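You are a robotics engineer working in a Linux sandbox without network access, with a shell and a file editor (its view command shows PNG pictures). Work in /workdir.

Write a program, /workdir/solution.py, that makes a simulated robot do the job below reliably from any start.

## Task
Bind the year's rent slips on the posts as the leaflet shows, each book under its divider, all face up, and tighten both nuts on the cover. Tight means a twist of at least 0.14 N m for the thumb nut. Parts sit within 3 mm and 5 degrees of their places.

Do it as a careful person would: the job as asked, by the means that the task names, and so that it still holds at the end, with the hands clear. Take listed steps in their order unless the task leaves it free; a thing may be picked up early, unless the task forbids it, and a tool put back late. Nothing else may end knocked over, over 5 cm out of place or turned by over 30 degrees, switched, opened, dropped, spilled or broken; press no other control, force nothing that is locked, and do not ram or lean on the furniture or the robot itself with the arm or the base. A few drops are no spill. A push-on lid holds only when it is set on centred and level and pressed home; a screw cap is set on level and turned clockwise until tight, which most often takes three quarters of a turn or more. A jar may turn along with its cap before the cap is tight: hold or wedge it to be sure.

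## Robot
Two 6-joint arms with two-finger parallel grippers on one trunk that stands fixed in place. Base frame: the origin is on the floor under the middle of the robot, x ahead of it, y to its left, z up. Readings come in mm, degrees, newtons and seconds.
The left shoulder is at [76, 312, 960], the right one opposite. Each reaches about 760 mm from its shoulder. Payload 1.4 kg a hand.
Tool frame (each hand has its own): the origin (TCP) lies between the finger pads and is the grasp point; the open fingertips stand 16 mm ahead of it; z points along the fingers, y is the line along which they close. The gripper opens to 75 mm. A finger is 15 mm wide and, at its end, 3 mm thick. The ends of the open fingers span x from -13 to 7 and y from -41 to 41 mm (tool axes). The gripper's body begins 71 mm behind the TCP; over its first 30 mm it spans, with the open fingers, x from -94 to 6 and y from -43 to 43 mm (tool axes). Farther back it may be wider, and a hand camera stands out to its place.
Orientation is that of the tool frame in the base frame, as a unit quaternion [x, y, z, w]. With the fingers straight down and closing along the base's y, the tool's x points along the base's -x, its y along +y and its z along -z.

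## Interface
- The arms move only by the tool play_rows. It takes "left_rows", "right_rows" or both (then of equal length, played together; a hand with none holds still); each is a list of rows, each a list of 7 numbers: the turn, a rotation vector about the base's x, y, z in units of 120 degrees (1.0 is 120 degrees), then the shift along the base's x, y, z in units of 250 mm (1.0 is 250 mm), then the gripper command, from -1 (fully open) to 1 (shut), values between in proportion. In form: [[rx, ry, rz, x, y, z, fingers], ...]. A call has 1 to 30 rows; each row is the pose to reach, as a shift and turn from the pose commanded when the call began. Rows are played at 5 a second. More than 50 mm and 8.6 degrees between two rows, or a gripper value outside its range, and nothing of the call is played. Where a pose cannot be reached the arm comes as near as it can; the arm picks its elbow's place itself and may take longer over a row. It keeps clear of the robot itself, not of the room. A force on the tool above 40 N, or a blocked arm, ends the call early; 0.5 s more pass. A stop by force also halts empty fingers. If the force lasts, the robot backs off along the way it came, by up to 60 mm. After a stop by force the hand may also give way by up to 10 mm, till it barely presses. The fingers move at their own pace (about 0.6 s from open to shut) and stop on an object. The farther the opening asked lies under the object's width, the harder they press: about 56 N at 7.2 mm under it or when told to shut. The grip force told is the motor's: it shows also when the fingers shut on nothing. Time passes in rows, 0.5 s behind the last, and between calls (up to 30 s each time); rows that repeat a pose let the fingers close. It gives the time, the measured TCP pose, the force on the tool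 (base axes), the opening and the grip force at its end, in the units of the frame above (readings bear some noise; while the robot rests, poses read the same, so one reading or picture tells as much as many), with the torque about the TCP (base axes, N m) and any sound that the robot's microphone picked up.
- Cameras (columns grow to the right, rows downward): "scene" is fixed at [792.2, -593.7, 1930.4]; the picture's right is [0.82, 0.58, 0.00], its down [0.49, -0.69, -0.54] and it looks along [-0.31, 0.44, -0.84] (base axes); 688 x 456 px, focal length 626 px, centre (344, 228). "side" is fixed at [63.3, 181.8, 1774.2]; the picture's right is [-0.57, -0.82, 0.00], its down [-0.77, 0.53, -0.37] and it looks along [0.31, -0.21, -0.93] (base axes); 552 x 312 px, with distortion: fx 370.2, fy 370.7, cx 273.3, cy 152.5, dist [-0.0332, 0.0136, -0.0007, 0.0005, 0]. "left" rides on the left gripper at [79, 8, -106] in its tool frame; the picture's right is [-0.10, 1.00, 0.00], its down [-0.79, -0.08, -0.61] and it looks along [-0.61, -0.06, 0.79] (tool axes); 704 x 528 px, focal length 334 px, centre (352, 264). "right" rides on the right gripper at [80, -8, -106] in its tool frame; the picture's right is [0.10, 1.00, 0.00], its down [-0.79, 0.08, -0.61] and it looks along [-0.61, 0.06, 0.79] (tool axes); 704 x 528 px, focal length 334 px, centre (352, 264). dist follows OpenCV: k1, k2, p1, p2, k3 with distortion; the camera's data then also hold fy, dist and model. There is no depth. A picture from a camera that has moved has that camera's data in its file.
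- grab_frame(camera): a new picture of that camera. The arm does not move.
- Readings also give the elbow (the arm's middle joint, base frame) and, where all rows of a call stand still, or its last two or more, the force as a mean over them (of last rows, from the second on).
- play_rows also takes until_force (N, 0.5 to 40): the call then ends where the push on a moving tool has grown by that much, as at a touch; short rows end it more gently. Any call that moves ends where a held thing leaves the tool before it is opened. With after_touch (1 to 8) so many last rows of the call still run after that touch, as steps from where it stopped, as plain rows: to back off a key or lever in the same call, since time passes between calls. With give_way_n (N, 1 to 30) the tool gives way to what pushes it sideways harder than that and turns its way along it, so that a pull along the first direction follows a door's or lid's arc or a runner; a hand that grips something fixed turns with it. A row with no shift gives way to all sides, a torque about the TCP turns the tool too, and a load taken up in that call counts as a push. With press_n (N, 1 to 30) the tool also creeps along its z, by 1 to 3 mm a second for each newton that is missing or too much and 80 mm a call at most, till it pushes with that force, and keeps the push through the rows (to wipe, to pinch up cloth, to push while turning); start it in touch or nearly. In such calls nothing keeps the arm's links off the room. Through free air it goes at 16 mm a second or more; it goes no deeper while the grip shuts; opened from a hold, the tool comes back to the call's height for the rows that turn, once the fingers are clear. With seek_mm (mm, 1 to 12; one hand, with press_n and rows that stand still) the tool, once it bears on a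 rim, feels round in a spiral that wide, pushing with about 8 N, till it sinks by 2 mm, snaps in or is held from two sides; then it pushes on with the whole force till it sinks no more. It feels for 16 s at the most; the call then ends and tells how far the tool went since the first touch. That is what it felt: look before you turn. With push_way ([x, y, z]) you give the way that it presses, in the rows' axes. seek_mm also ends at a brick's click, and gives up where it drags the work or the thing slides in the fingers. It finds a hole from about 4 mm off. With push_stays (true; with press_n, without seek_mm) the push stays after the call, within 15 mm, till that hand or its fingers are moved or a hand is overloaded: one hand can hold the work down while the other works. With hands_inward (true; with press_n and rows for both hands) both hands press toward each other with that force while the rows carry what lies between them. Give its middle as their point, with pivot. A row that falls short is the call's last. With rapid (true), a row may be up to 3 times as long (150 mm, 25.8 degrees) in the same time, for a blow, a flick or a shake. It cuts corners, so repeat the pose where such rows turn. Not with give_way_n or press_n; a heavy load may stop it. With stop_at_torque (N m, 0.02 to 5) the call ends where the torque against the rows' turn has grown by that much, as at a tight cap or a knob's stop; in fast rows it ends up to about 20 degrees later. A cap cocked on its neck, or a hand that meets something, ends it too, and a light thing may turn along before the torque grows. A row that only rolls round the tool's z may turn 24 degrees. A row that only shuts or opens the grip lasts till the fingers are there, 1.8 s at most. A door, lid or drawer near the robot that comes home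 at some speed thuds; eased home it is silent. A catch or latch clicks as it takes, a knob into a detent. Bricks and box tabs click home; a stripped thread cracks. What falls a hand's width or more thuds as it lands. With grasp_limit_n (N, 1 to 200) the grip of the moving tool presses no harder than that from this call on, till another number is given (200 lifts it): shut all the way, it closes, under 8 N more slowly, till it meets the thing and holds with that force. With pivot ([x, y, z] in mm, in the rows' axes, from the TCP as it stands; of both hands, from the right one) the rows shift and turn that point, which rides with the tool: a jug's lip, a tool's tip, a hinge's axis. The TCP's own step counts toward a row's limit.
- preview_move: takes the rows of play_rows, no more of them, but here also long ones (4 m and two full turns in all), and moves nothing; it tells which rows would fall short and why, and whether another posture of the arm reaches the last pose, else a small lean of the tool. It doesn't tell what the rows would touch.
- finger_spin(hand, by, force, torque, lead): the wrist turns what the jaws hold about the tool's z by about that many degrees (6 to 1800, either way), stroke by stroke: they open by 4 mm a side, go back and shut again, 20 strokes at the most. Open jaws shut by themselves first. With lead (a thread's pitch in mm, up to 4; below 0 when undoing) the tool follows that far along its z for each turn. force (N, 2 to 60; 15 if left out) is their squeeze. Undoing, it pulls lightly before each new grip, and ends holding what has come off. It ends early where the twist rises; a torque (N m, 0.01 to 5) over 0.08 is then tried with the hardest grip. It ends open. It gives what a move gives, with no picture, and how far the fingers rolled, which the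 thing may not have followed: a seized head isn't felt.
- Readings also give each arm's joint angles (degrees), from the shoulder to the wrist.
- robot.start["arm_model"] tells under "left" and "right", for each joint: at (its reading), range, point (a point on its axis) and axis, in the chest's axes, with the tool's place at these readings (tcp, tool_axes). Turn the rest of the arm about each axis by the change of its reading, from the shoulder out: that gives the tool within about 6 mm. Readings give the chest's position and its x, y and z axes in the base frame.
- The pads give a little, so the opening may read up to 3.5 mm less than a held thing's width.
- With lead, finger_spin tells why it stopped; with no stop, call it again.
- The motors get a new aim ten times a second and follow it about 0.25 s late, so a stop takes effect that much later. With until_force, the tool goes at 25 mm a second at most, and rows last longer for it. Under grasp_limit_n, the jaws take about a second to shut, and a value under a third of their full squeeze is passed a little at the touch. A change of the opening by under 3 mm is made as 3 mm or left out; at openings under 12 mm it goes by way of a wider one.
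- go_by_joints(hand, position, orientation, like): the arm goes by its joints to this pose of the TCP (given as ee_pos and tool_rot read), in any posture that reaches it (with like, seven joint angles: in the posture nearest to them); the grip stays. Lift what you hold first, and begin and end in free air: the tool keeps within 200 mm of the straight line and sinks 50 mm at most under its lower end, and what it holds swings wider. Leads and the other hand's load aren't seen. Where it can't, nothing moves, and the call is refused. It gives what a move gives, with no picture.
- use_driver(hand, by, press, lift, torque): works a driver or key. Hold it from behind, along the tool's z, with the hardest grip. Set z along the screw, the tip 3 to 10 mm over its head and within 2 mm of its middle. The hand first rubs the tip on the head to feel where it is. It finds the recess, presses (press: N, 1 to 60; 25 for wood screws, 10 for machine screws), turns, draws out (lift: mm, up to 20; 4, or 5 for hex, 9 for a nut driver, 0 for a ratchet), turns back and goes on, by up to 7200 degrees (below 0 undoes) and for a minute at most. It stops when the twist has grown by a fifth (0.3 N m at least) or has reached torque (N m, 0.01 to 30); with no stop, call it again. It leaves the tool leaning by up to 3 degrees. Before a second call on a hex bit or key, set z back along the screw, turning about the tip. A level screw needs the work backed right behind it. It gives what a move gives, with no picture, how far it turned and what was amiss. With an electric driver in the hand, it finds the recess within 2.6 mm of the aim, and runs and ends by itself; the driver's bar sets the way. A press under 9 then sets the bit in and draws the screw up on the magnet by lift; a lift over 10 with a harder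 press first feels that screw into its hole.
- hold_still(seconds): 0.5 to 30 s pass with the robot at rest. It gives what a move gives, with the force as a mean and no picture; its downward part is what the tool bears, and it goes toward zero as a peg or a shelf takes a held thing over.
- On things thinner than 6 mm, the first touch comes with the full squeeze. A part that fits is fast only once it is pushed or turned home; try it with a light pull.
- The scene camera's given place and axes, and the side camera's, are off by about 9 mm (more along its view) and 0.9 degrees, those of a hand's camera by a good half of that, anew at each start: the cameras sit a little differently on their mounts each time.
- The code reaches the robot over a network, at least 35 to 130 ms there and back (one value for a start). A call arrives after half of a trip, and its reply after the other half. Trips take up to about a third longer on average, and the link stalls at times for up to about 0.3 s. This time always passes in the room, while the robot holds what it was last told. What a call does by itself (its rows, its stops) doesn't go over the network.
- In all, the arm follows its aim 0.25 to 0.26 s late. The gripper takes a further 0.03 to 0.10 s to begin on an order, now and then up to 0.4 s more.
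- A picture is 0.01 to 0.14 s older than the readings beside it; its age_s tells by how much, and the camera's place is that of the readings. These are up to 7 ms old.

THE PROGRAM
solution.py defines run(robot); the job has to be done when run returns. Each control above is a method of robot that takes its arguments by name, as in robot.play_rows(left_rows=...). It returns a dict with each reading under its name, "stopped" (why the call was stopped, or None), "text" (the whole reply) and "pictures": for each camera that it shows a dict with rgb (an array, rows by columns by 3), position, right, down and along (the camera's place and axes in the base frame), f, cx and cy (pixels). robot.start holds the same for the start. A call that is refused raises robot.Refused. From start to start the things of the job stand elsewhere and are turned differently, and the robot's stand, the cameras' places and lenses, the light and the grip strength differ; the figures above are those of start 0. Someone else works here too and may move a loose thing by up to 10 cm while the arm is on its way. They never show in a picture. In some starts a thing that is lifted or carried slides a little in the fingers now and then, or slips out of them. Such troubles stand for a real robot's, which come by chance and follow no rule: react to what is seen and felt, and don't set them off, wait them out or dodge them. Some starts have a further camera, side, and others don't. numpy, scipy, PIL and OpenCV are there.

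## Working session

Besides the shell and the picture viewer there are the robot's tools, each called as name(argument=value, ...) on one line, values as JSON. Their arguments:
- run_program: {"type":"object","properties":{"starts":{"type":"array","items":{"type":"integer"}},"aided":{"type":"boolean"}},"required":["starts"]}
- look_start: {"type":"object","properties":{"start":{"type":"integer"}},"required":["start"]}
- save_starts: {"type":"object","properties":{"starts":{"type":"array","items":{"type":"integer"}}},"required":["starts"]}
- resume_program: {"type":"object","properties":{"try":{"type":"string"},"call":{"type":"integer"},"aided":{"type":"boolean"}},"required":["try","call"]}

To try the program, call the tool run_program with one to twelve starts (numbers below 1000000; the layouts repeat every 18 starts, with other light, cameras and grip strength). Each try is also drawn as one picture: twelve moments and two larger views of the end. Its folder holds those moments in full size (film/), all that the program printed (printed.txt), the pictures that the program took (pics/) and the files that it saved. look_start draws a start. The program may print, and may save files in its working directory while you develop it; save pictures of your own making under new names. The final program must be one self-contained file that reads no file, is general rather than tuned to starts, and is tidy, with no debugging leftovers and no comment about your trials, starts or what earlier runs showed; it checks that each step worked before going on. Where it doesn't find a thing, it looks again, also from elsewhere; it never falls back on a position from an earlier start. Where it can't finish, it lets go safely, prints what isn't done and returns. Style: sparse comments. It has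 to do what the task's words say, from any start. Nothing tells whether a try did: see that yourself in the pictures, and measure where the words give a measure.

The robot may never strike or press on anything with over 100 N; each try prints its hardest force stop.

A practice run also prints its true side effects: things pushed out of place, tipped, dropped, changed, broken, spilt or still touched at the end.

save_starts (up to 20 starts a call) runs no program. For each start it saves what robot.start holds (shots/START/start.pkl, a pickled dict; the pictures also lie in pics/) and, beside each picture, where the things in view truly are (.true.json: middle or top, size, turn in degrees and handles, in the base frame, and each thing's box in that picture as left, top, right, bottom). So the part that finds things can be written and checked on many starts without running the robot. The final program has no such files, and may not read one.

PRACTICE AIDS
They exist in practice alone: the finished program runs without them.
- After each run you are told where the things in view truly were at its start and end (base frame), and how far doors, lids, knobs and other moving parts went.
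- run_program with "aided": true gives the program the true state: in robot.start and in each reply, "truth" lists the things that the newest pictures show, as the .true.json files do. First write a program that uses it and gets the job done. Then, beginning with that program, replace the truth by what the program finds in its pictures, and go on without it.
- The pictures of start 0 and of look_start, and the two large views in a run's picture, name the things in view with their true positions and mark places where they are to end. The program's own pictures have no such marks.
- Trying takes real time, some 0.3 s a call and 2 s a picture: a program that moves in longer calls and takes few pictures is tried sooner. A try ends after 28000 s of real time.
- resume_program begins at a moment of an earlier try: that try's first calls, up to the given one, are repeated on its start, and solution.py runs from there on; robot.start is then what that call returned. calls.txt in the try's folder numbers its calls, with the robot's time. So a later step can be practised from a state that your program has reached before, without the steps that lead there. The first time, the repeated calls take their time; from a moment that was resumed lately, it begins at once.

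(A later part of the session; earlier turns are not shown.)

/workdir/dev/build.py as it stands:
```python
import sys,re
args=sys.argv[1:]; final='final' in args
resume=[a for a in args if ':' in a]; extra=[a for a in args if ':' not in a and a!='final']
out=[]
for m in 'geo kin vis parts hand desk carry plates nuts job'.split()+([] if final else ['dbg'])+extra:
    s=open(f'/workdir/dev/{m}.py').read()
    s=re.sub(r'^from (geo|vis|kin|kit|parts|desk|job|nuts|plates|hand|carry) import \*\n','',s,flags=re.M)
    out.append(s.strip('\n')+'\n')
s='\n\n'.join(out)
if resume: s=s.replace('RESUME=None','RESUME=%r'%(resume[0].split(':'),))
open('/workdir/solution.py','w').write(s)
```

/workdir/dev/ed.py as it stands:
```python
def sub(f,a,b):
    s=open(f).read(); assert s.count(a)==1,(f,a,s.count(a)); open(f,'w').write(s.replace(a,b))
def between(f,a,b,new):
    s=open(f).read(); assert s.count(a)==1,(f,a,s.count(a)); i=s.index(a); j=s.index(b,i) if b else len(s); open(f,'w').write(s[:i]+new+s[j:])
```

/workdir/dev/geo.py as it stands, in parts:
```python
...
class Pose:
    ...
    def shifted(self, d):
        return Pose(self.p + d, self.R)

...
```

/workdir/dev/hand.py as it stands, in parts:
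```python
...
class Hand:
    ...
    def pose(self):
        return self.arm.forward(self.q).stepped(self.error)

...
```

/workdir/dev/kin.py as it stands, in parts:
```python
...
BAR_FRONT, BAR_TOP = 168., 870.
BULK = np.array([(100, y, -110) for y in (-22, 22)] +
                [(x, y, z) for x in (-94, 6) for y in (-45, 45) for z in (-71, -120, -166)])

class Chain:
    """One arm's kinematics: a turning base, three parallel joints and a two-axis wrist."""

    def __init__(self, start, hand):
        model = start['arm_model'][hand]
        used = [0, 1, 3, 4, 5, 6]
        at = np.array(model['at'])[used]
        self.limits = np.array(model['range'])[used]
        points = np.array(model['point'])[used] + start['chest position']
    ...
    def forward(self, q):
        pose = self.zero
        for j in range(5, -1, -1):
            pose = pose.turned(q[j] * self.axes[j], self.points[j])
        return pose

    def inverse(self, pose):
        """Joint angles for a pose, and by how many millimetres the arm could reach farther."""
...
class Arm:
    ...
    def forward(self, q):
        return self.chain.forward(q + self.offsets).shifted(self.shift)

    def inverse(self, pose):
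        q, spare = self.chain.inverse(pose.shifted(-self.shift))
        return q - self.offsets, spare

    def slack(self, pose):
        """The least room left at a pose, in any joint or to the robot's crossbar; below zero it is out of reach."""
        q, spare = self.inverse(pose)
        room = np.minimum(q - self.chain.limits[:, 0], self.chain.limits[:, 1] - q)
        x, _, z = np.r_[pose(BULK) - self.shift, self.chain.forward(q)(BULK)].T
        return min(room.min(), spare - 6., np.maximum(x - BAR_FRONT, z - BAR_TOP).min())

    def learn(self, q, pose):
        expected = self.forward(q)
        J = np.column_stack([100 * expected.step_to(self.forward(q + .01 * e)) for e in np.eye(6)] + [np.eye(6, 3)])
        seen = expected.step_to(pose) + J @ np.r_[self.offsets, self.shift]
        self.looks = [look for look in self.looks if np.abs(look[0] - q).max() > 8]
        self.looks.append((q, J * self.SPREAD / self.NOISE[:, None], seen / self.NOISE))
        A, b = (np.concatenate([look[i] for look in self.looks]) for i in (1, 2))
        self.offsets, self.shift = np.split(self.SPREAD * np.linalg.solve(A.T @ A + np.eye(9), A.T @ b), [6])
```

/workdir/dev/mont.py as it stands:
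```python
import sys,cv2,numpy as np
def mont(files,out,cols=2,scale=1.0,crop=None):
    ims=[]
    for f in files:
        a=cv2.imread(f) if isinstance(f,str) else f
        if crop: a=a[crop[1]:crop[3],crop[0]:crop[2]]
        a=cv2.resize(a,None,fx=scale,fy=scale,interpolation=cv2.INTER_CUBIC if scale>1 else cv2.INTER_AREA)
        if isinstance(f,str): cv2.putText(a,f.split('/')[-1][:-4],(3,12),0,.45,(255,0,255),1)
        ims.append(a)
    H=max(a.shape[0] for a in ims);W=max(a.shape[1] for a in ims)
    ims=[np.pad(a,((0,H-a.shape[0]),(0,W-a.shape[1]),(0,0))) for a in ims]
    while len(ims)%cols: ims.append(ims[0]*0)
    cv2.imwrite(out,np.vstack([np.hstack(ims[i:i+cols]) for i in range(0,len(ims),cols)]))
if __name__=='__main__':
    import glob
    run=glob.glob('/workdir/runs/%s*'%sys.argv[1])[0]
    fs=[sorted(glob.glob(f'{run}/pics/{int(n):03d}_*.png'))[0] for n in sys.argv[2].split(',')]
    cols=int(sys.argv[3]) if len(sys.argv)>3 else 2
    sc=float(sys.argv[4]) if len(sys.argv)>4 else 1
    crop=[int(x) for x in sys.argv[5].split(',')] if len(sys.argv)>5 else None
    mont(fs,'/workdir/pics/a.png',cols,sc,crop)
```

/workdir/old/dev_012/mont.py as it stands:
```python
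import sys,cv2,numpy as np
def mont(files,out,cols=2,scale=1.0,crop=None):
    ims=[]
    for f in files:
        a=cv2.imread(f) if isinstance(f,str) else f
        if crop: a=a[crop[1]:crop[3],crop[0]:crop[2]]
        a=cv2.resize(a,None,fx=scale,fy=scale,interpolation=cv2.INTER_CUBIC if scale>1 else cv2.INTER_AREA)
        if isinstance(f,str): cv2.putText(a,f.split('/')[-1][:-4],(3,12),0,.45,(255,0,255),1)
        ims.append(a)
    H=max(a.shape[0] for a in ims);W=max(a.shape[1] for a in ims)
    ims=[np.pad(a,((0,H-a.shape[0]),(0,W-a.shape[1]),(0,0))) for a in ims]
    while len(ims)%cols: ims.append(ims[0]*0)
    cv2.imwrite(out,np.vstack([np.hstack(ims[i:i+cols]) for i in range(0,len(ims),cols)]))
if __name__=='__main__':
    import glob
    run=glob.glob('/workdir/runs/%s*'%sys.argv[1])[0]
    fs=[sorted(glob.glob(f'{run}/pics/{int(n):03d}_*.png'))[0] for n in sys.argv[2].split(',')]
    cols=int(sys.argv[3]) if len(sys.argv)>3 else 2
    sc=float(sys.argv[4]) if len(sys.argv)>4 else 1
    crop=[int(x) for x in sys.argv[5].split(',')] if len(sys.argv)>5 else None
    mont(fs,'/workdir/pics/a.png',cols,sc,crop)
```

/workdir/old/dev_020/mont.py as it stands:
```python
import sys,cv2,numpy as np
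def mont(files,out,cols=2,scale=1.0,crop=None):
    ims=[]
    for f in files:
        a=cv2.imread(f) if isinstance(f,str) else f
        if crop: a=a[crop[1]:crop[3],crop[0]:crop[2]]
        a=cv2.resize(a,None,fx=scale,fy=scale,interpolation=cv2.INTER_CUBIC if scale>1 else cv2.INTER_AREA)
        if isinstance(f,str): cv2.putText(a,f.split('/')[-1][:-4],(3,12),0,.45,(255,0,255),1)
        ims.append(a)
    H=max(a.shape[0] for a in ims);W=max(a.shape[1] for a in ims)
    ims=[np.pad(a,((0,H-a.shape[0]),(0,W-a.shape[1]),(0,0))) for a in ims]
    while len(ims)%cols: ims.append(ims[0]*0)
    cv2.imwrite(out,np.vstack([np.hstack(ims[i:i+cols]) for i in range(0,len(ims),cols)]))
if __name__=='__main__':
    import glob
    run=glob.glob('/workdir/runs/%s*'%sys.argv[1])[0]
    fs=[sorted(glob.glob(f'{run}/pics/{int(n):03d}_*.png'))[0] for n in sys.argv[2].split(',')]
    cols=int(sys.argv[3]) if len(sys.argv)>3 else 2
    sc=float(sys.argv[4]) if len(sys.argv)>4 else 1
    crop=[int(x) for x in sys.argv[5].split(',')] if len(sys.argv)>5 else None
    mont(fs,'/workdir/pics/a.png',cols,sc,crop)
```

```bash
cd /workdir/dev; python3 - <<'E'
from ed import *
between('kin.py',"        q, spare = self.inverse(pose)\n        room","    def learn",'''        q, spare = self.inverse(pose)
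        room = np.minimum(q - self.chain.limits[:, 0], self.chain.limits[:, 1] - q)
        clear = bar_clearance(pose.shifted(-self.shift))
        return min(room.min(), spare - 6., clear, bar_clearance(self.chain.forward(q)) if 0 < clear < 30 else clear)

''')
sub('kin.py',"class Chain:",'''def bar_clearance(pose):
    """How far the hand's camera and the wrist stay from the robot's crossbar."""
    x, _, z = pose(BULK).T
    return np.maximum(x - BAR_FRONT, z - BAR_TOP).min()


class Chain:''')
E
python3 build.py; cat ld.py; timeout 550 python3 t27.py
```

```text
import sys; sys.path[:0]=['/workdir','/workdir/dev']
import importlib,glob,pickle,json,os
import solution as S
from solution import *
sys.path.insert(0,'/workdir')
def load(f):
    p=json.load(open(f[:-4]+'.json'));p['rgb']=cv2.imread(f)[...,::-1];return p
def state(f):
    class U(pickle.Unpickler):
        def persistent_load(self,i): return None if i in('robot','none') else getattr(S,i[6:])
    return U(open(f,'rb')).load()[1]
def shots(run):
    run=glob.glob('/workdir/runs/%s*'%run)[0]
    st=sorted(glob.glob(run+'/state*.pkl')); pics=[p for p in sorted(glob.glob(run+'/pics/*.png')) if not os.path.basename(p).startswith('000') and p[-8:] in('left.png','ight.png')]
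    return list(zip(st,pics[-len(st):]))
def draw(view,fits,scale=1):
    im=np.clip(view.img,0,255).astype('u1')[...,::-1].copy()
    im=cv2.resize(im,None,fx=scale,fy=scale,interpolation=cv2.INTER_CUBIC)
    for f in fits:
      if f is not None and len(f.points):
        for (u,v),g in zip((view.pixel(f.cam.inv(f.points))+.5)*scale-.5,f.good): cv2.circle(im,(int(u*8),int(v*8)),8,(255,255,0) if g else (255,0,255),-1,cv2.LINE_AA,3)
    return im
def flat(view,cam,pose,x0,x1,y0,y1,k=8):
    i,j=np.indices((int((x1-x0)*k),int((y1-y0)*k)))
    P=np.dstack([x1-(i+.5)/k,y1-(j+.5)/k,0*i]); return np.clip(view.at(view.img,view.pixel(cam.inv(pose(P)))),0,255).astype('u1')[...,::-1].copy()
np.set_printoptions(precision=2,suppress=True,linewidth=200,sign=' ')
5 [242. -62. 730.] 180.0
   shift 163.4 right [240.27 -71.83 747.16][-92.45 110.17  35.49] [ 321. -139.  745.] 100.0
   put [ 317.16 -136.78  755.47] 100.0 slack 22.359831787297793 low 745.0
   1.4s
   shift 24.1 right [ 315.82 -136.01  764.99][165.51 -44.35  32.17] [ 375. -217.  745.] 26.0
   put [ 376.97 -217.    758.83] 25.999999999999996 slack 21.461182350050137 low 745.0
   1.3s
  direct 9.965843599490704 right 0.8s
8 [ 305.06   20.    743.53] 40.999999999999986
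   shift 17.4 right [ 303.58   20.    751.09][   0.  162.    0.] [ 371. -139.  745.] 9.0
   put [ 370.3  -139.    758.01] 8.999999999999984 slack 30.456846414967544 low 745.0
   0.8s
  direct 15.061858125619137 right 1.5s
17 [254.21 -97.   743.61] 52.99999999999999
   shift 27.5 right [259.69 -97.   753.23][  -0. -174.   -0.] [321. -39. 745.] 21.0
   put [319.6  -38.19 758.85] 20.999999999999982 slack 23.510284151696624 low 745.0
   0.5s
  direct 16.234473160938453 right 1.9s
```

run_program(starts=[5])

```text
start 5: the program ran to its end; ended at 839 s after 517 calls; force stops 0; side effects: none; picture: runs/024_start5/film.png
truly, at the start (base frame, mm): yellow slip book middle [537.0, 175.0, 757.0], turned -88.0 degrees; yellow divider middle [321.0, -300.0, 754.0], turned -91.0 degrees; green slip book middle [321.0, 19.0, 757.0], turned -92.0 degrees; green divider middle [537.0, -300.0, 754.0], turned -88.0 degrees; blue slip book middle [321.0, -139.0, 757.0], turned -89.0 degrees; blue divider middle [429.0, 170.0, 754.0], turned -92.0 degrees; red slip book middle [429.0, -295.0, 757.0], turned -91.0 degrees; red divider middle [321.0, 170.0, 754.0], turned -89.0 degrees; binder cover middle [541.0, 10.0, 755.0], turned -90.0 degrees; thumb nut middle [242.0, -62.0, 736.0], turned -90.0 degrees; thumb nut middle [455.0, -156.0, 751.0], turned -86.0 degrees; post binder middle [437.0, -60.0, 777.0], turned -90.0 degrees; binder work board middle [429.0, -60.0, 741.0], turned -90.0 degrees
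truly, at the end (base frame, mm): yellow slip book middle [437.0, -60.0, 755.0], turned -91.0 degrees; yellow divider middle [437.0, -65.0, 760.0], turned -90.0 degrees; green slip book middle [437.0, -60.0, 766.0], turned -91.0 degrees; green divider middle [437.0, -66.0, 771.0], turned -91.0 degrees; blue slip book middle [437.0, -61.0, 777.0], turned -91.0 degrees; blue divider middle [437.0, -65.0, 782.0], turned -90.0 degrees; red slip book middle [437.0, -60.0, 788.0], turned -91.0 degrees; red divider middle [437.0, -65.0, 793.0], turned -91.0 degrees; binder cover middle [437.0, -60.0, 797.0], turned -91.0 degrees; thumb nut middle [453.0, -20.0, 806.0], turned -13.0 degrees; thumb nut middle [453.0, -100.0, 806.0], turned -156.0 degrees
Trying again: the nut slipped out of the fingers.
```

```bash
cd /workdir; cat dev/sum.py | head -40; python3 dev/sum.py 024 | cut -c1-220; grep -v ' see \| turn \| take ' runs/024_start5/log.txt | awk '/cover/{f=1} f' | tail -n +8 | cut -c1-200 | tail -90
```

```text
import sys,glob,re
for pat in sys.argv[1:]:
  for run in sorted(glob.glob('/workdir/runs/%s*'%pat)):
    print('==',run.split('/')[-1]); line=''; z=0; d=0; pk=0
    def flush():
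        global line,z,d,pk
        if line: print(line+(' | picks %d'%pk if pk>1 else '')+(' | looks %d downs %d'%(z,d) if z else ''))
        line='';z=d=pk=0
    try: L=open(run+'/log.txt').read().split('\n')
    except OSError: continue
    takes=0
    for l in L:
        w=l.split()
        if len(w)<2 or w[1]=='see': continue
        if re.match(r'\d+ (\w+ )?(book|divider|cover|nut) [\d.]+ (left|right)',l): flush(); line=re.sub(r'\s+',' ',l)
        elif w[1]=='z':
            if w[2]=='5': z+=1
            else: d+=1
        elif w[1]=='pick': pk+=1
        elif w[1]=='take': takes+=1
        elif w[1]=='SAVED': line+=' '+w[2]+(' takes %d'%takes if takes else ''); takes=0; flush()
        elif w[1]=='placed': line+=' off '+w[-1]
        elif w[1] in('over','turn') or int(w[0])<4: pass
        elif w[1]=='AIM': line+=' AIM'
        elif w[1]=='STOP' and 'orque' not in l and len(l)<12: line+=' S'
        else: line+=' {'+re.sub(r'\s+',' ',l)[:90]+'}'
    flush()
== 024_start5
 AIM
11 yellow book 29.18 left [-0. 18.9 9. ][116.4 116.4 -20.5] None off 1.71 t=54 | looks 2 downs 2
36 yellow divider 14.71 right [-0. -1. 9.4][-124.7 124.7 5.4] None off 1.04 t=105 | looks 6 downs 3
72 green book 12.83 right [-0. -2.4 8.7][-122. 122. 10.7] None off 1.94 t=134 | looks 2 downs 2
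96 green divider 13.70 right [-0. -1. 9.4][-124.7 124.7 5.4] None off 0.73 t=179 | looks 4 downs 5
131 blue book 11.81 right [-0. -1. 8.4][-124.7 124.7 5.4] None off 1.35 t=225 | looks 3 downs 8
169 blue divider 28.88 left [-0. 4.9 10. ][116.4 116.4 -20.5] None off 1.34 t=260 | looks 3 downs 2
194 red book 15.06 right [-0. -1. 8.4][-124.7 124.7 5.4] None off 1.00 t=299 | picks 2 | looks 2 downs 3
222 red divider 18.02 right [-0. -4.9 10. ][-116.4 116.4 20.5] None off 2.28 t=327 | looks 3 downs 2
246 cover 47.47 left [-0. 20.2 8.9][113.4 113.4 -25.1] None off 0.94 t=358 | looks 2 downs 2
 {271 inspect nut 70.0 [ 18.6 -96.4 5.4][-0.3 -0.3 -0.1] 0.39}
271 nut 11.76 right [-0.6 -3.6 9.4][-107.9 128.6 14.2] {288 wrench right -15 133.82 -76.18} {344 TEXT stopped in row 6 (right hand): the torque grew by the amount asked; the commanded} {344 STOP stopped in row 6 (right h
 {362 inspect nut 62.228573 [-196.3 -3.4 -8. ][-169.9 30. 4.9] 171.96} {362 shift 153.49 left [258.6 -63.3 747.2][159.2 28.1 -61.1] [ 329.7 13.4 745. ] 100.00} AIM {374 TEXT stopped in row 5 (left hand): the held thing l
379 nut 33.90 left [ 4.9 0.9 9.5][174.9 15.3 -30.8] {398 wrench left -15 69.06 -146.94} {458 TEXT stopped in row 3 (left hand): the torque grew by the amount asked; the commanded } {458 STOP stopped in row 3 (left hand):
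 {478 wrench right -15 133.88 -76.12} AIM {488 TEXT stopped in row 2 (right hand): the torque grew by the amount asked; the commanded} {488 STOP stopped in row 2 (right hand): the torque grew by the amount asked; the com
157 z -29 [  0.7  -0.  -11.9   0.6  -0.  -11.8] [ 0.  -1.   0.1]
159 z -13 [  0.6   0.  -11.4   0.6   0.  -11.3] [ 0. -1.  0.]
161 z -29 [  0.7   0.4 -12.    0.7   0.4 -11.9] [ 0.  -1.4  0. ]
163 z -13 [  0.4   0.1 -10.2   0.4   0.1 -10.3] [-0.  -1.3  0. ]
166 z -36 [ -1.2  -0.8 -33.8  -1.1  -0.8 -33.9] [-0.1 -1.3 -0.1]
169 placed blue book (191 0.92) [-0.6 -0.7  0.5][-0.4 -0.  -0.1] 1.35
169 SAVED t=225
169 blue divider 28.88 left [-0.   4.9 10. ][116.4 116.4 -20.5] None
172 over blue divider (99 1.00) [ 1.3  0.   0. ]
174 over blue divider (118 1.00) [ 1.4  0.   0. ]
176 pick blue divider [ 1.6 -1.5] -2.69 False (118 1.00)
183 z 5 [-1.2 -0.2  2.2 -1.1 -0.2  2.9] [ 0.5  0.3 -0.1]
185 z 5 [-0.8  0.8  2.4 -0.5  0.8  2.5] [ 0.1 -0.  -0.2]
187 z 5 [-0.2  0.   4.8 -0.4  0.   4.7] [-0.  -0.   0.1]
189 z -7 [-0.2  0.  -6.5 -0.4  0.  -6.7] [-0.1 -0.1  0.2]
191 z -21 [ -0.8   0.6 -21.1  -1.1   0.6 -21.1] [-0.  -0.   0.2]
194 placed blue divider (115 1.00) [-0.8  0.7  0.4][ 0.3  0.   0.1] 1.34
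194 SAVED t=260
194 red book 15.06 right [-0.  -1.   8.4][-124.7  124.7    5.4] None
197 over red book (194 0.92) [-0.2 -1.1  0. ]
199 over red book (194 0.92) [-0.8 -1.3  0. ]
201 pick red book [-0.3  2.4] -3.61 False (194 0.92)
203 pick red book [-0.3  0.6] 0.69 False (194 0.92)
210 z 5 [-1.4 -1.5  1.8 -1.5 -1.5  1.1] [-0.5  0.4  0.1]
212 z 5 [-0.  -0.1  3.9 -0.1 -0.1  3.9] [-0.  -0.2  0. ]
214 z -6 [-0.1 -0.2 -7.1 -0.2 -0.2 -7.2] [-0.  -0.3  0.1]
217 z -22 [  0.1   0.5 -11.6   0.    0.4 -13.3] [-1.2 -0.7  0.1]
219 z -33 [  0.4  -0.  -22.3   0.2  -0.1 -25.2] [-2.1 -0.8  0.1]
222 placed red book (194 0.92) [ 0.5 -0.2  0.3][-0.3 -0.3  0. ] 1.00
222 SAVED t=299
222 red divider 18.02 right [-0.  -4.9 10. ][-116.4  116.4   20.5] None
224 over red divider (105 0.98) [-0.5 -0.7  0. ]
226 over red divider (115 0.99) [-0.5 -1.   0. ]
228 pick red divider [ 1.9  0.2] -2.06 False (118 0.99)
235 z 5 [ 0.3 -2.5  3.7  0.4 -2.5  3.4] [-0.3  0.4 -0.1]
237 z 5 [ 0.1 -1.2  3.6  0.1 -1.2  3.5] [-0.1  0.  -0.1]
239 z 5 [-0.1 -0.1  4.7 -0.1 -0.1  5. ] [ 0.2 -0.3  0. ]
241 z -7 [-0.7  0.2 -7.8 -0.8  0.2 -7.5] [ 0.2 -0.2  0.1]
243 z -9 [-0.6  0.3 -9.6 -0.7  0.3 -9.4] [ 0.2 -0.4  0.1]
246 placed red divider (105 0.91) [-0.2 -0.5  1.3][-0.7  0.1 -0. ] 2.28
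246 SAVED t=327
246 cover 47.47 left [-0.  20.2  8.9][113.4 113.4 -25.1] None
249 over cover (180 1.00) [ 0.1  0.3  0. ]
251 over cover (180 1.00) [ 0.2  0.4  0. ]
253 pick cover [ 1.5  0.9] -1.14 False (178 1.00)
260 z 5 [-2.   0.5  3.9 -1.8  0.5  4.6] [ 0.5  0.  -0.1]
262 z 5 [ 0.6 -0.2  5.1  0.7 -0.2  5.2] [ 0.1  0.1 -0.1]
264 z -7 [-0.1  0.2 -7.9  0.   0.2 -7.6] [ 0.2  0.3 -0.1]
265 z -7 [-0.1  0.3 -7.9 -0.   0.3 -7.6] [ 0.2  0.2 -0.1]
268 placed cover (176 0.98) [ 0.   0.5 -0.6][-0.   0.1  0.3] 0.94
268 SAVED t=358
271 inspect nut 70.0 [ 18.6 -96.4   5.4][-0.3 -0.3 -0.1] 0.39
271 nut 11.76 right [-0.6 -3.6  9.4][-107.9  128.6   14.2]
273 over nut (70 1.00) [-0.4 -0.1  0. ]
275 over nut (70 1.00) [-0.3 -0.4  0. ]
277 pick nut [ 0.8  1.6] 1.60 False (63 0.90)
284 z 5 [-0.2 -0.8  2.2] [-1.2  0.1 -0.1]
286 z -4 [-0.1  1.  -4. ] [-1.8  0.2  0.1]
288 wrench right -15 133.82 -76.18
344 TEXT stopped in row 6 (right hand): the torque grew by the amount asked; the commanded pose is now the measured one
344 STOP stopped in row 6 (right hand): the torque grew by the amount asked; the commanded pose is now the measured one [-2.8, -0.3, -1.2]
360 SAVED t=554
362 inspect nut 62.228573 [-196.3   -3.4   -8. ][-169.9   30.     4.9] 171.96
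362 shift 153.49 left [258.6 -63.3 747.2][159.2  28.1 -61.1] [ 329.7   13.4  745. ] 100.00
364 AIM [ 0.8 -0.3  1.7 -1.6 -0.3  1.5]
366 over nut (54 0.82) [ 0.2 -1.1  0. ]
368 over nut (24 0.65) [-0.4 -0.1  0. ]
370 pick nut [ 1.1 -2.7] -0.03 True None
374 TEXT stopped in row 5 (left hand): the held thing left the tool; the commanded pose is now the measured one
374 STOP stopped in row 5 (left hand): the held thing left the tool; the commanded pose is now the measured one [1.0, -1.6, 1.0]
377 locate nut 0.41 [267. -56. 757.]
379 inspect nut 70.0 [-182.8    7.7   -6. ][-1.9 15.9 19.1] 15.92
379 nut 33.90 left [ 4.9  0.9  9.5][174.9  15.3 -30.8]
381 over nut (47 0.80) [ 0.  1.  0.]
383 over nut (47 0.92) [-0.   0.7  0. ]
385 pick nut [-0.6 -2.3] -2.22 False (44 0.92)
392 z 5 [ 2.6 -3.4  2.4] [-0.  -0.7  0.4]
394 z 5 [ 0.2 -0.7  4.5] [ 0.4 -1.5  0.1]
396 z -7 [-1.  -0.1 -4.6] [ 0.2 -1.2 -0. ]
398 wrench left -15 69.06 -146.94
458 TEXT stopped in row 3 (left hand): the torque grew by the amount asked; the commanded pose is now the measured one
458 STOP stopped in row 3 (left hand): the torque grew by the amount asked; the commanded pose is now the measured one [0.1, 1.0, -0.7]
478 SAVED t=782
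478 wrench right -15 133.88 -76.12
479 AIM [-0.6 -0.3  0.2  0.1 -1.  -1.3]
488 TEXT stopped in row 2 (right hand): the torque grew by the amount asked; the commanded pose is now the measured one
488 STOP stopped in row 2 (right hand): the torque grew by the amount asked; the commanded pose is now the measured one [-6.3, -2.8, -2.1]
498 wrench right -15 142.57 -67.43
506 TEXT stopped in row 2 (right hand): the torque grew by the amount asked; the commanded pose is now the measured one
506 STOP stopped in row 2 (right hand): the torque grew by the amount asked; the commanded pose is now the measured one [-7.0, -5.7, -2.4]
```

View /workdir/runs/024_start5/film.png

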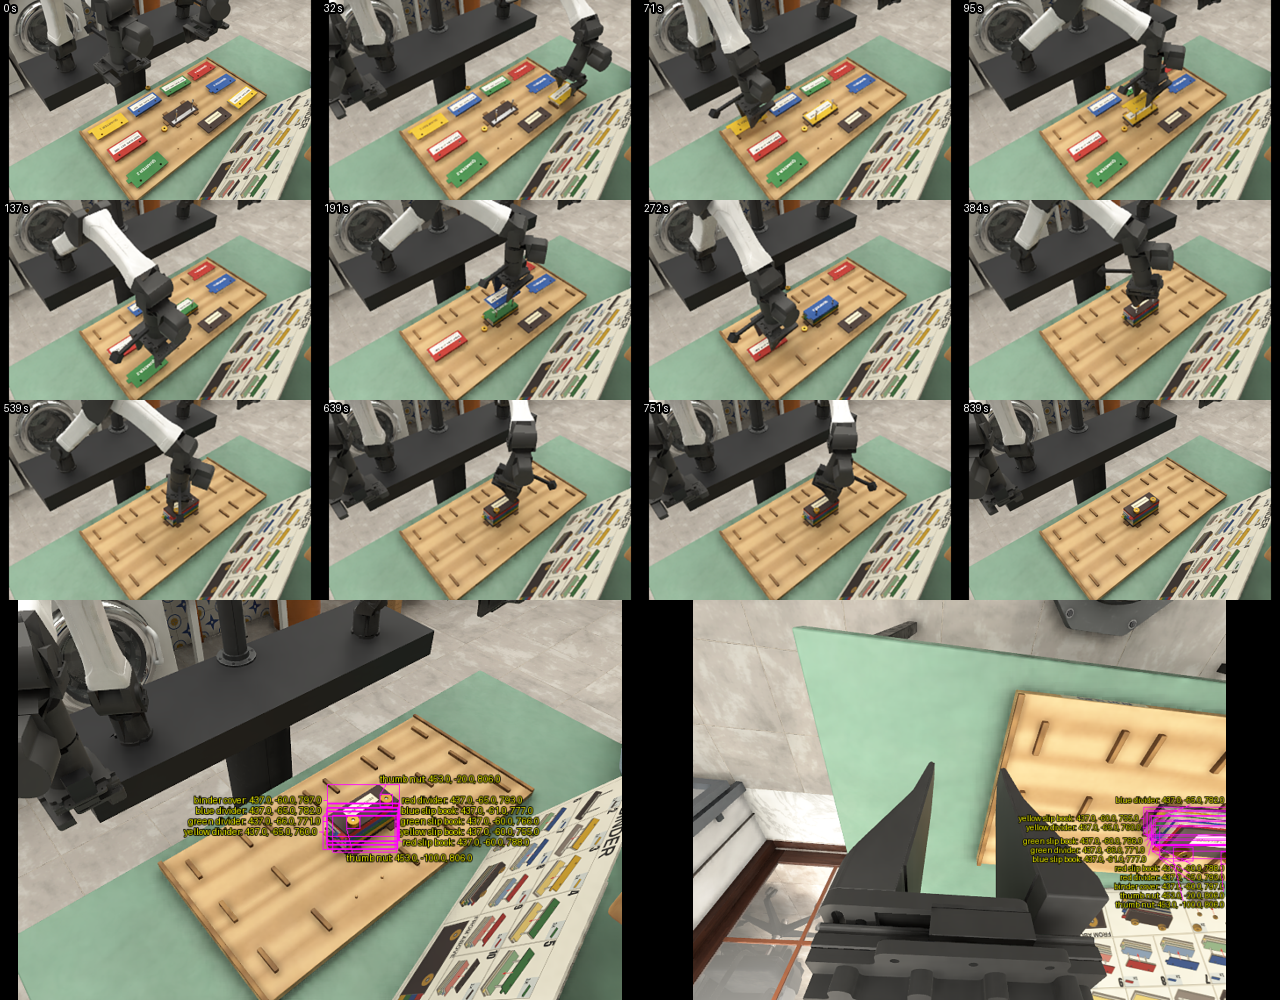

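```bash
cd /workdir; sed -n '/^360 SAVED/,/^385 pick/p' runs/024_start5/log.txt | cut -c1-220; cat dev/dm.py; ls runs/024_start5/d3[678]*; python3 dev/dm.py 024 362,366,368,370,373,376 3
```

```text
360 SAVED t=554
362   see n=318 sh=0.83 err=[-1.1  1.6 -1.3 -0.2 -0.  -0.1] 
362 inspect nut 62.228573 [-196.3   -3.4   -8. ][-169.9   30.     4.9] 171.96
362 shift 153.49 left [258.6 -63.3 747.2][159.2  28.1 -61.1] [ 329.7   13.4  745. ] 100.00
364 AIM [ 0.8 -0.3  1.7 -1.6 -0.3  1.5]
366   see n=127 sh=0.86 err=[ 3.4 -0.  -0.4 -0.4 -0.5  0.5] 
366 over nut (54 0.82) [ 0.2 -1.1  0. ]
368   see n=96 sh=0.71 err=[ 5.4  1.1 -1.3  0.  -0.8  0.1] 
368 over nut (24 0.65) [-0.4 -0.1  0. ]
370   see n=24 sh=0.55 err=[ 5.4  1.1 -1.3  0.  -0.8  0.1] FAIL 
370 pick nut [ 1.1 -2.7] -0.03 True None
373   see n=69 sh=0.70 err=[ 3.5  0.3 -1.9  0.  -0.9 -0.1] held 0.58 [ 3.7 -0.3 20.3][ -57.9   10.2 -150.3]
374 TEXT stopped in row 5 (left hand): the held thing left the tool; the commanded pose is now the measured one
374 STOP stopped in row 5 (left hand): the held thing left the tool; the commanded pose is now the measured one [1.0, -1.6, 1.0]
377   see n=22 sh=0.58 err=[ 0.  0.  0.  0.  0.  0.] FAIL 
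377 locate nut 0.41 [267. -56. 757.]
379   see n=188 sh=0.78 err=[ 1.9  0.1 -1.7  0.4  0.3  0.1] 
379 inspect nut 70.0 [-182.8    7.7   -6. ][-1.9 15.9 19.1] 15.92
379 nut 33.90 left [ 4.9  0.9  9.5][174.9  15.3 -30.8]
381   see n=148 sh=0.83 err=[ 2.6 -0.1  2.1  0.1 -0.1 -0. ] 
381 over nut (47 0.80) [ 0.  1.  0.]
383   see n=126 sh=0.80 err=[ 3.8  0.8 -0.2 -0.1  0.1  0.4] 
383 over nut (47 0.92) [-0.   0.7  0. ]
385   see n=124 sh=0.80 err=[ 3.7  1.  -1.2  0.   0.3  0.3] 
385 pick nut [-0.6 -2.3] -2.22 False (44 0.92)
import sys,glob; sys.path.insert(0,'/workdir/dev')
from mont import mont
run=sorted(glob.glob('/workdir/runs/%s*'%sys.argv[1]))[0]
a=sys.argv+[None]*3
mont([f'{run}/d{int(n):03d}.jpg' for n in a[2].split(',')],'/workdir/pics/a.png',int(a[3] or 2),float(a[4] or 1),a[5] and [int(x) for x in a[5].split(',')])
runs/024_start5/d362.jpg
runs/024_start5/d366.jpg
runs/024_start5/d368.jpg
runs/024_start5/d370.jpg
runs/024_start5/d373.jpg
runs/024_start5/d377.jpg
runs/024_start5/d379.jpg
runs/024_start5/d381.jpg
runs/024_start5/d383.jpg
runs/024_start5/d385.jpg
runs/024_start5/d388.jpg[ WARN:0@0.048] global loadsave.cpp:275 findDecoder imread_('/workdir/runs/024_start5/d376.jpg'): can't open/read file: check file path/integrity
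Traceback (most recent call last):
  File "/workdir/dev/dm.py", line 5, in <module>
    mont([f'{run}/d{int(n):03d}.jpg' for n in a[2].split(',')],'/workdir/pics/a.png',int(a[3] or 2),float(a[4] or 1),a[5] and [int(x) for x in a[5].split(',')])
    ~~~~^^^^^^^^^^^^^^^^^^^^^^^^^^^^^^^^^^^^^^^^^^^^^^^^^^^^^^^^^^^^^^^^^^^^^^^^^^^^^^^^^^^^^^^^^^^^^^^^^^^^^^^^^^^^^^^^^^^^^^^^^^^^^^^^^^^^^^^^^^^^^^^^^^^^^^^^
  File "/workdir/dev/mont.py", line 7, in mont
    a=cv2.resize(a,None,fx=scale,fy=scale,interpolation=cv2.INTER_CUBIC if scale>1 else cv2.INTER_AREA)
cv2.error: OpenCV(4.12.0) /io/opencv/modules/imgproc/src/resize.cpp:4208: error: (-215:Assertion failed) !ssize.empty() in function 'resize'
```

```bash
cd /workdir; python3 dev/dm.py 024 362,366,368,370,373,377,379,381,385 3 0.75
```

```text
(no output)
```

View /workdir/pics/a.png

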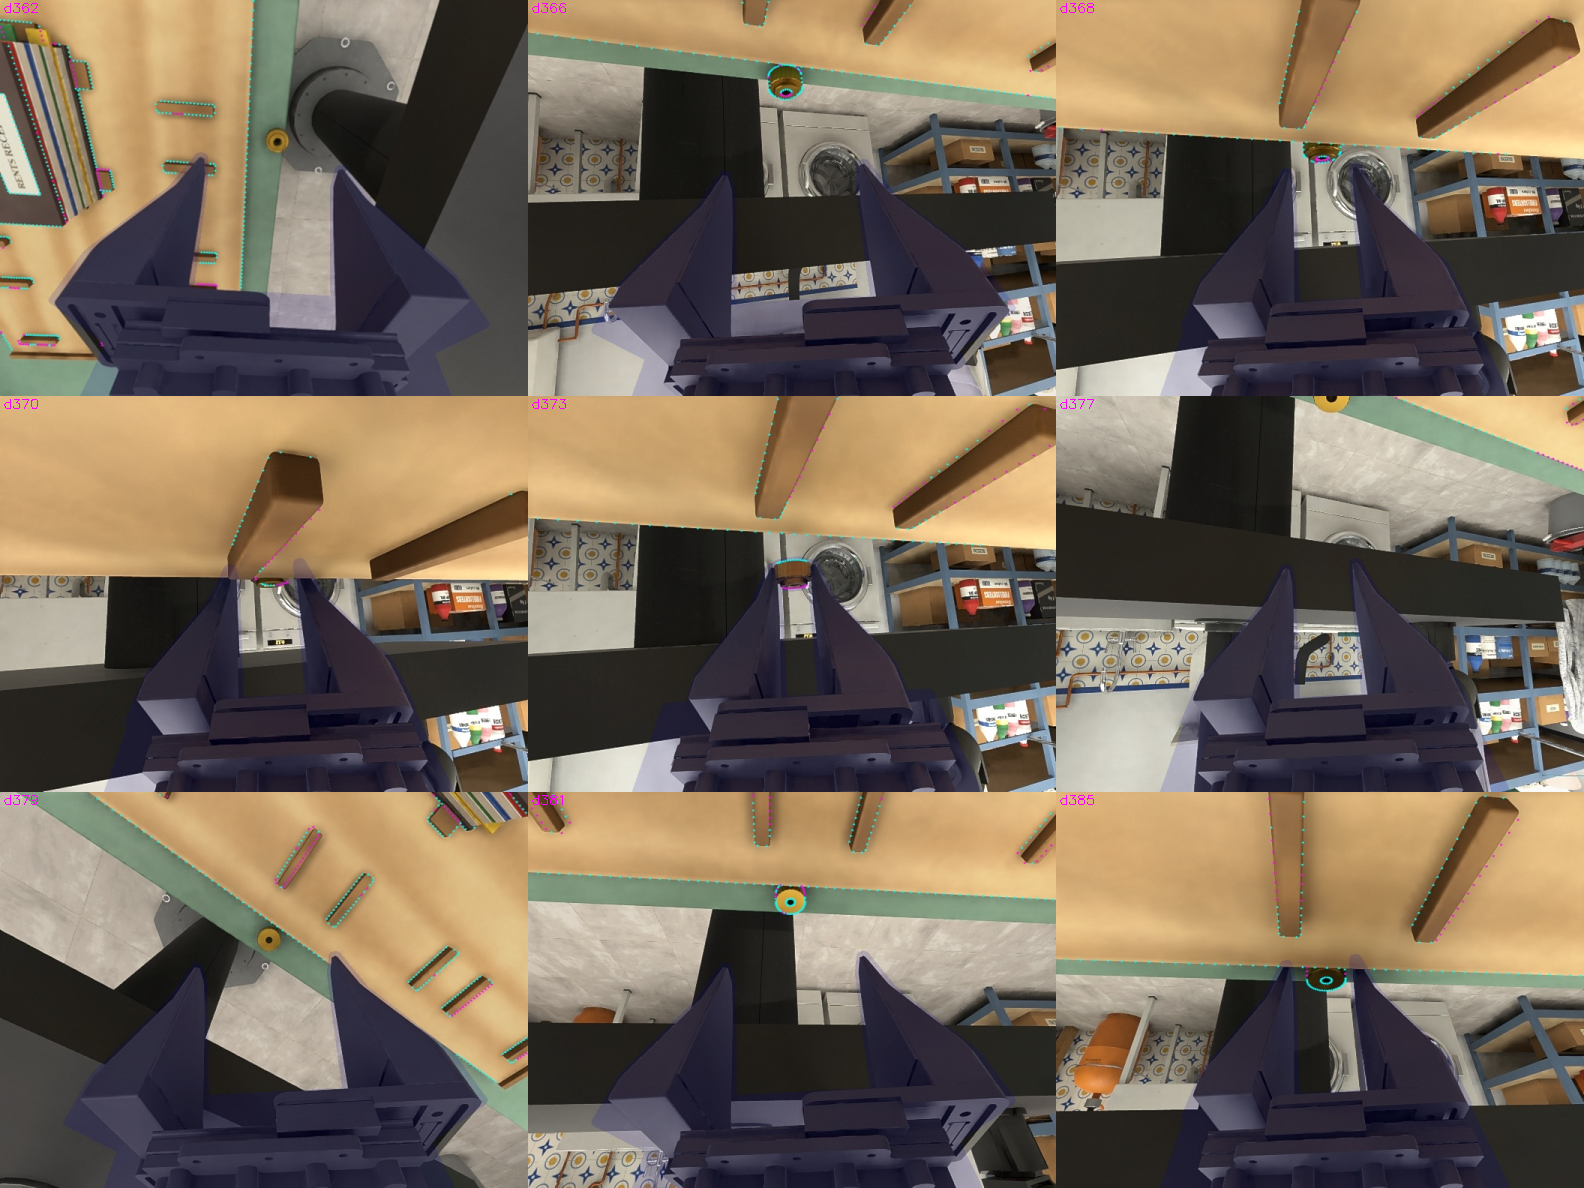

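```bash
cd /workdir; sed -n '/^131 blue book/,/^169 placed/p' runs/024_start5/log.txt | cut -c1-220;  sed -n '/^96 green div/,/^131 placed/p' runs/024_start5/log.txt | grep -v ' see ' | cut -c1-220; sed -n '/^36 yellow div/,/^72 placed/p' runs/024_start5/log.txt | grep -v ' see '| cut -c1-220; sed -n '/^478 SAVED/,$p' runs/024_start5/log.txt | grep -v ' see \|TEXT'| cut -c1-120
```

```text
131 blue book 11.81 right [-0.  -1.   8.4][-124.7  124.7    5.4] None
133   see n=698 sh=0.87 err=[-0.6 -0.   0.1 -0.2 -0.2 -0. ] 
133 over blue book (200 0.95) [-0.1 -0.8  0. ]
135   see n=542 sh=0.84 err=[-0.3  0.9  0.1 -0.  -0.1  0.1] 
135 over blue book (201 0.96) [-0.1 -0.7  0. ]
137   see n=457 sh=0.86 err=[-0.1  0.6  0.1  0.  -0.   0.2] 
137 pick blue book [ 2.   1.1] -1.51 False (197 0.94)
140   see n=377 sh=0.88 err=[-0.5  1.1 -0.7  0.  -0.1  0.1] held 0.94 [-2.5 -0.   7.1][ 125.2 -125.6   -5.9]
142   see n=438 sh=0.86 err=[-0.8  0.8  0.1 -0.1 -0.   0.2] held 0.97 [-2.5 -0.   7.1][ 125.2 -125.7   -5.9]
144   see n=350 sh=0.75 err=[ 0.1 -1.3 -0.4 -0.  -0.1 -0.1] held 0.95 [-2.5 -0.   7.1][ 125.2 -125.6   -5.9]
144 z 5 [-0.5 -2.7  1.9 -0.3 -2.7  1.6] [-0.2  0.2 -0.1]
146   see n=369 sh=0.79 err=[-0.1 -1.  -0.2 -0.1 -0.  -0.1] held 0.97 [-2.5 -0.   7.1][ 125.3 -125.7   -5.9]
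146 z 5 [-1.3  0.5  3.8 -1.1  0.5  3.7] [-0.1  0.1 -0.1]
148   see n=352 sh=0.75 err=[ 0.  -1.  -0.  -0.  -0.1 -0.1] held 0.97 [-2.5 -0.   7. ][ 125.3 -125.8   -6. ]
148 z 5 [ 0.6 -0.5  4.1  0.4 -0.5  4.4] [ 0.2 -0.2  0.1]
150   see n=348 sh=0.80 err=[-0.1 -1.2 -0.1 -0.1 -0.1 -0.1] held 0.95 [-2.5 -0.   7.1][ 125.1 -125.6   -5.9]
150 z -6 [ 0.4 -0.7 -4.7  0.1 -0.7 -4.8] [-0.   0.1  0.2]
153   see n=331 sh=0.83 err=[-0.7 -0.7  1.  -0.1 -0.1 -0. ] held 0.95 [-2.5 -0.   7. ][ 125.2 -125.7   -5.9]
153 z -35 [  0.7  -0.6 -12.1   0.5  -0.6 -12. ] [ 0.1 -0.5  0.1]
155   see n=336 sh=0.83 err=[-0.  -0.9 -0.9 -0.1 -0.1 -0.1] held 0.95 [-2.5 -0.   7. ][ 125.3 -125.8   -5.9]
155 z -13 [ 0.7 -0.4 -9.9  0.6 -0.4 -9.9] [-0.  -0.7  0.1]
157   see n=332 sh=0.84 err=[ 0.  -1.6  1.  -0.1 -0.2 -0.1] held 0.95 [-2.5 -0.   7. ][ 125.3 -125.9   -6. ]
157 z -29 [  0.7  -0.  -11.9   0.6  -0.  -11.8] [ 0.  -1.   0.1]
159   see n=333 sh=0.84 err=[-0.1 -1.  -0.9 -0.1 -0.1 -0.1] held 0.95 [-2.5 -0.   6.9][ 125.4 -125.9   -6. ]
159 z -13 [  0.6   0.  -11.4   0.6   0.  -11.3] [ 0. -1.  0.]
161   see n=327 sh=0.83 err=[-0.1 -1.4  0.9 -0.2 -0.2 -0.1] held 0.95 [-2.5 -0.   6.9][ 125.4 -125.9   -6.1]
161 z -29 [  0.7   0.4 -12.    0.7   0.4 -11.9] [ 0.  -1.4  0. ]
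163   see n=330 sh=0.82 err=[-0.  -1.4 -0.9 -0.1 -0.1 -0.1] held 0.95 [-2.5 -0.   6.9][ 125.4 -125.9   -6.1]
163 z -13 [  0.4   0.1 -10.2   0.4   0.1 -10.3] [-0.  -1.3  0. ]
166   see n=241 sh=0.77 err=[ 1.  -1.5 -0.1 -0.2 -0.1 -0.2] held 0.94 [-2.5 -0.   6.8][ 125.4 -125.9   -6.2]
166 z -36 [ -1.2  -0.8 -33.8  -1.1  -0.8 -33.9] [-0.1 -1.3 -0.1]
169   see n=639 sh=0.84 err=[-0.1 -0.5 -0.8 -0.2  0.  -0.1] 
169 placed blue book (191 0.92) [-0.6 -0.7  0.5][-0.4 -0.  -0.1] 1.35
96 green divider 13.70 right [-0.  -1.   9.4][-124.7  124.7    5.4] None
98 over green divider (111 0.97) [-2.3 -0.5  0. ]
100 over green divider (117 0.99) [-2.3 -0.6  0. ]
102 pick green divider [ 1.6  0.7] -1.76 False (118 1.00)
109 z 5 [-0.8 -0.8  4.9 -1.3 -0.8  4.9] [-0.   0.5  0.4]
111 z 5 [-0.5 -0.1  3.7 -0.1 -0.1  3.6] [-0.1 -0.2 -0.3]
113 z -6 [ 0.   0.5 -0.6  0.5  0.5 -0.3] [ 0.2 -0.5 -0.3]
116 z 5 [ 1.7 -0.3  4.2  1.9 -0.3  4.9] [ 0.5 -0.1 -0.1]
118 z 5 [ 0.6  0.2  4.9  0.7  0.2  4.9] [ 0. -0. -0.]
120 z -7 [ 0.2  0.5 -6.7  0.1  0.5 -6.9] [-0.1 -0.3  0.1]
123 z -38 [  0.8   1.1 -12.4   0.7   1.1 -12.6] [-0.1 -1.5  0.1]
125 z -14 [ 0.8  1.4 -8.6  0.7  1.4 -8.8] [-0.2 -1.5  0.1]
128 z -43 [ -0.8  -0.  -38.4  -0.8  -0.  -38.5] [-0.1 -1.3 -0. ]
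131 placed green divider (114 1.00) [-0.5 -0.4  0.3][-0.1 -0.   0. ] 0.73
36 yellow divider 14.71 right [-0.  -1.   9.4][-124.7  124.7    5.4] None
39 over yellow divider (119 1.00) [-1.1  2.9  0. ]
41 over yellow divider (119 1.00) [-0.8  2.8  0. ]
43 pick yellow divider [ 2.   2.8] -2.00 False (115 0.97)
50 z 5 [-1.1 -1.1  3.7 -1.3 -1.1  3. ] [-0.5  0.1  0.2]
52 z 5 [ 0.2  0.4  4.   0.2  0.4  4. ] [ 0.   0.1  0. ]
54 z -6 [ 0.7  0.7 -0.4  0.7  0.7 -0.4] [ 0. -0. -0.]
57 z 5 [-0.6 -1.6  3.7 -0.6 -1.6  4. ] [ 0.2 -0.   0. ]
59 z 5 [-0.4  0.7  5.5 -0.1  0.7  5.5] [ 0.  -0.  -0.2]
61 z 5 [ 0.5 -1.4  5.9  0.8 -1.4  5.9] [-0.  -0.2 -0.2]
63 z 5 [-0.8  0.4  5.6 -0.9  0.4  5.8] [ 0.2 -0.1  0.1]
65 z -8 [-1.1  0.  -6.9 -1.3  0.  -6.8] [ 0.1  0.   0.1]
69 z -44 [ -0.4   0.6 -43.1  -0.5   0.6 -43.1] [ 0.   0.   0.1]
72 placed yellow divider (111 0.96) [-0.5  0.1  0.7][-0.1  0.2  0.1] 1.04
478 SAVED t=782
478 wrench right -15 133.88 -76.12
479 AIM [-0.6 -0.3  0.2  0.1 -1.  -1.3]
484 take [ 3.  -4.2] -0.26 -1.07 (60 0.90) [ 0.  0.  0.]
486 take [ 1.6 -0.2] -1.27 -1.40 (63 0.90) [-2.8  0.5  0.3]
488 STOP stopped in row 2 (right hand): the torque grew by the amount asked; the commanded pose is now the measured one 
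488 turn 132.09 20.50 [0.08, -0.05, -0.06] [-6.3, -2.8, -2.1]
491 take [-2.9  0.8] -0.42 -1.44 (61 0.87) [-3.6  0.9  1. ]
493 take [-1.4  0.3] -0.64 -1.32 (64 0.91) [-2.1 -0.1  1. ]
495 turn 130.15 20.20 [0.04, -0.05, 0.43] [3.2, 1.1, 0.8]
496 turn 127.05 20.30 [0.0, -0.08, 0.42] [1.1, -0.3, 0.0]
498 wrench right -15 142.57 -67.43
502 take [ 1.6 -4. ] 0.20 -0.95 (64 0.91) [ 0.  0.  0.]
504 take [ 0.4  0.2] -0.09 -1.01 (63 0.90) [-2.6  0.7 -0. ]
506 STOP stopped in row 2 (right hand): the torque grew by the amount asked; the commanded pose is now the measured one 
506 turn 139.41 20.50 [0.1, -0.05, -0.08] [-7.0, -5.7, -2.4]
509 take [-1.6 -2.2] 2.07 -0.79 (61 0.87) [-1.8 -0.1  0. ]
511 take [-1.1 -1.3] 0.33 -0.81 (63 0.90) [-1.6 -1.8 -1.4]
513 turn 139.36 20.00 [-0.27, 0.13, 0.53] [7.5, 6.2, -0.2]
514 turn 136.24 20.20 [-0.13, 0.01, 0.42] [4.1, 3.4, -1.1]
```

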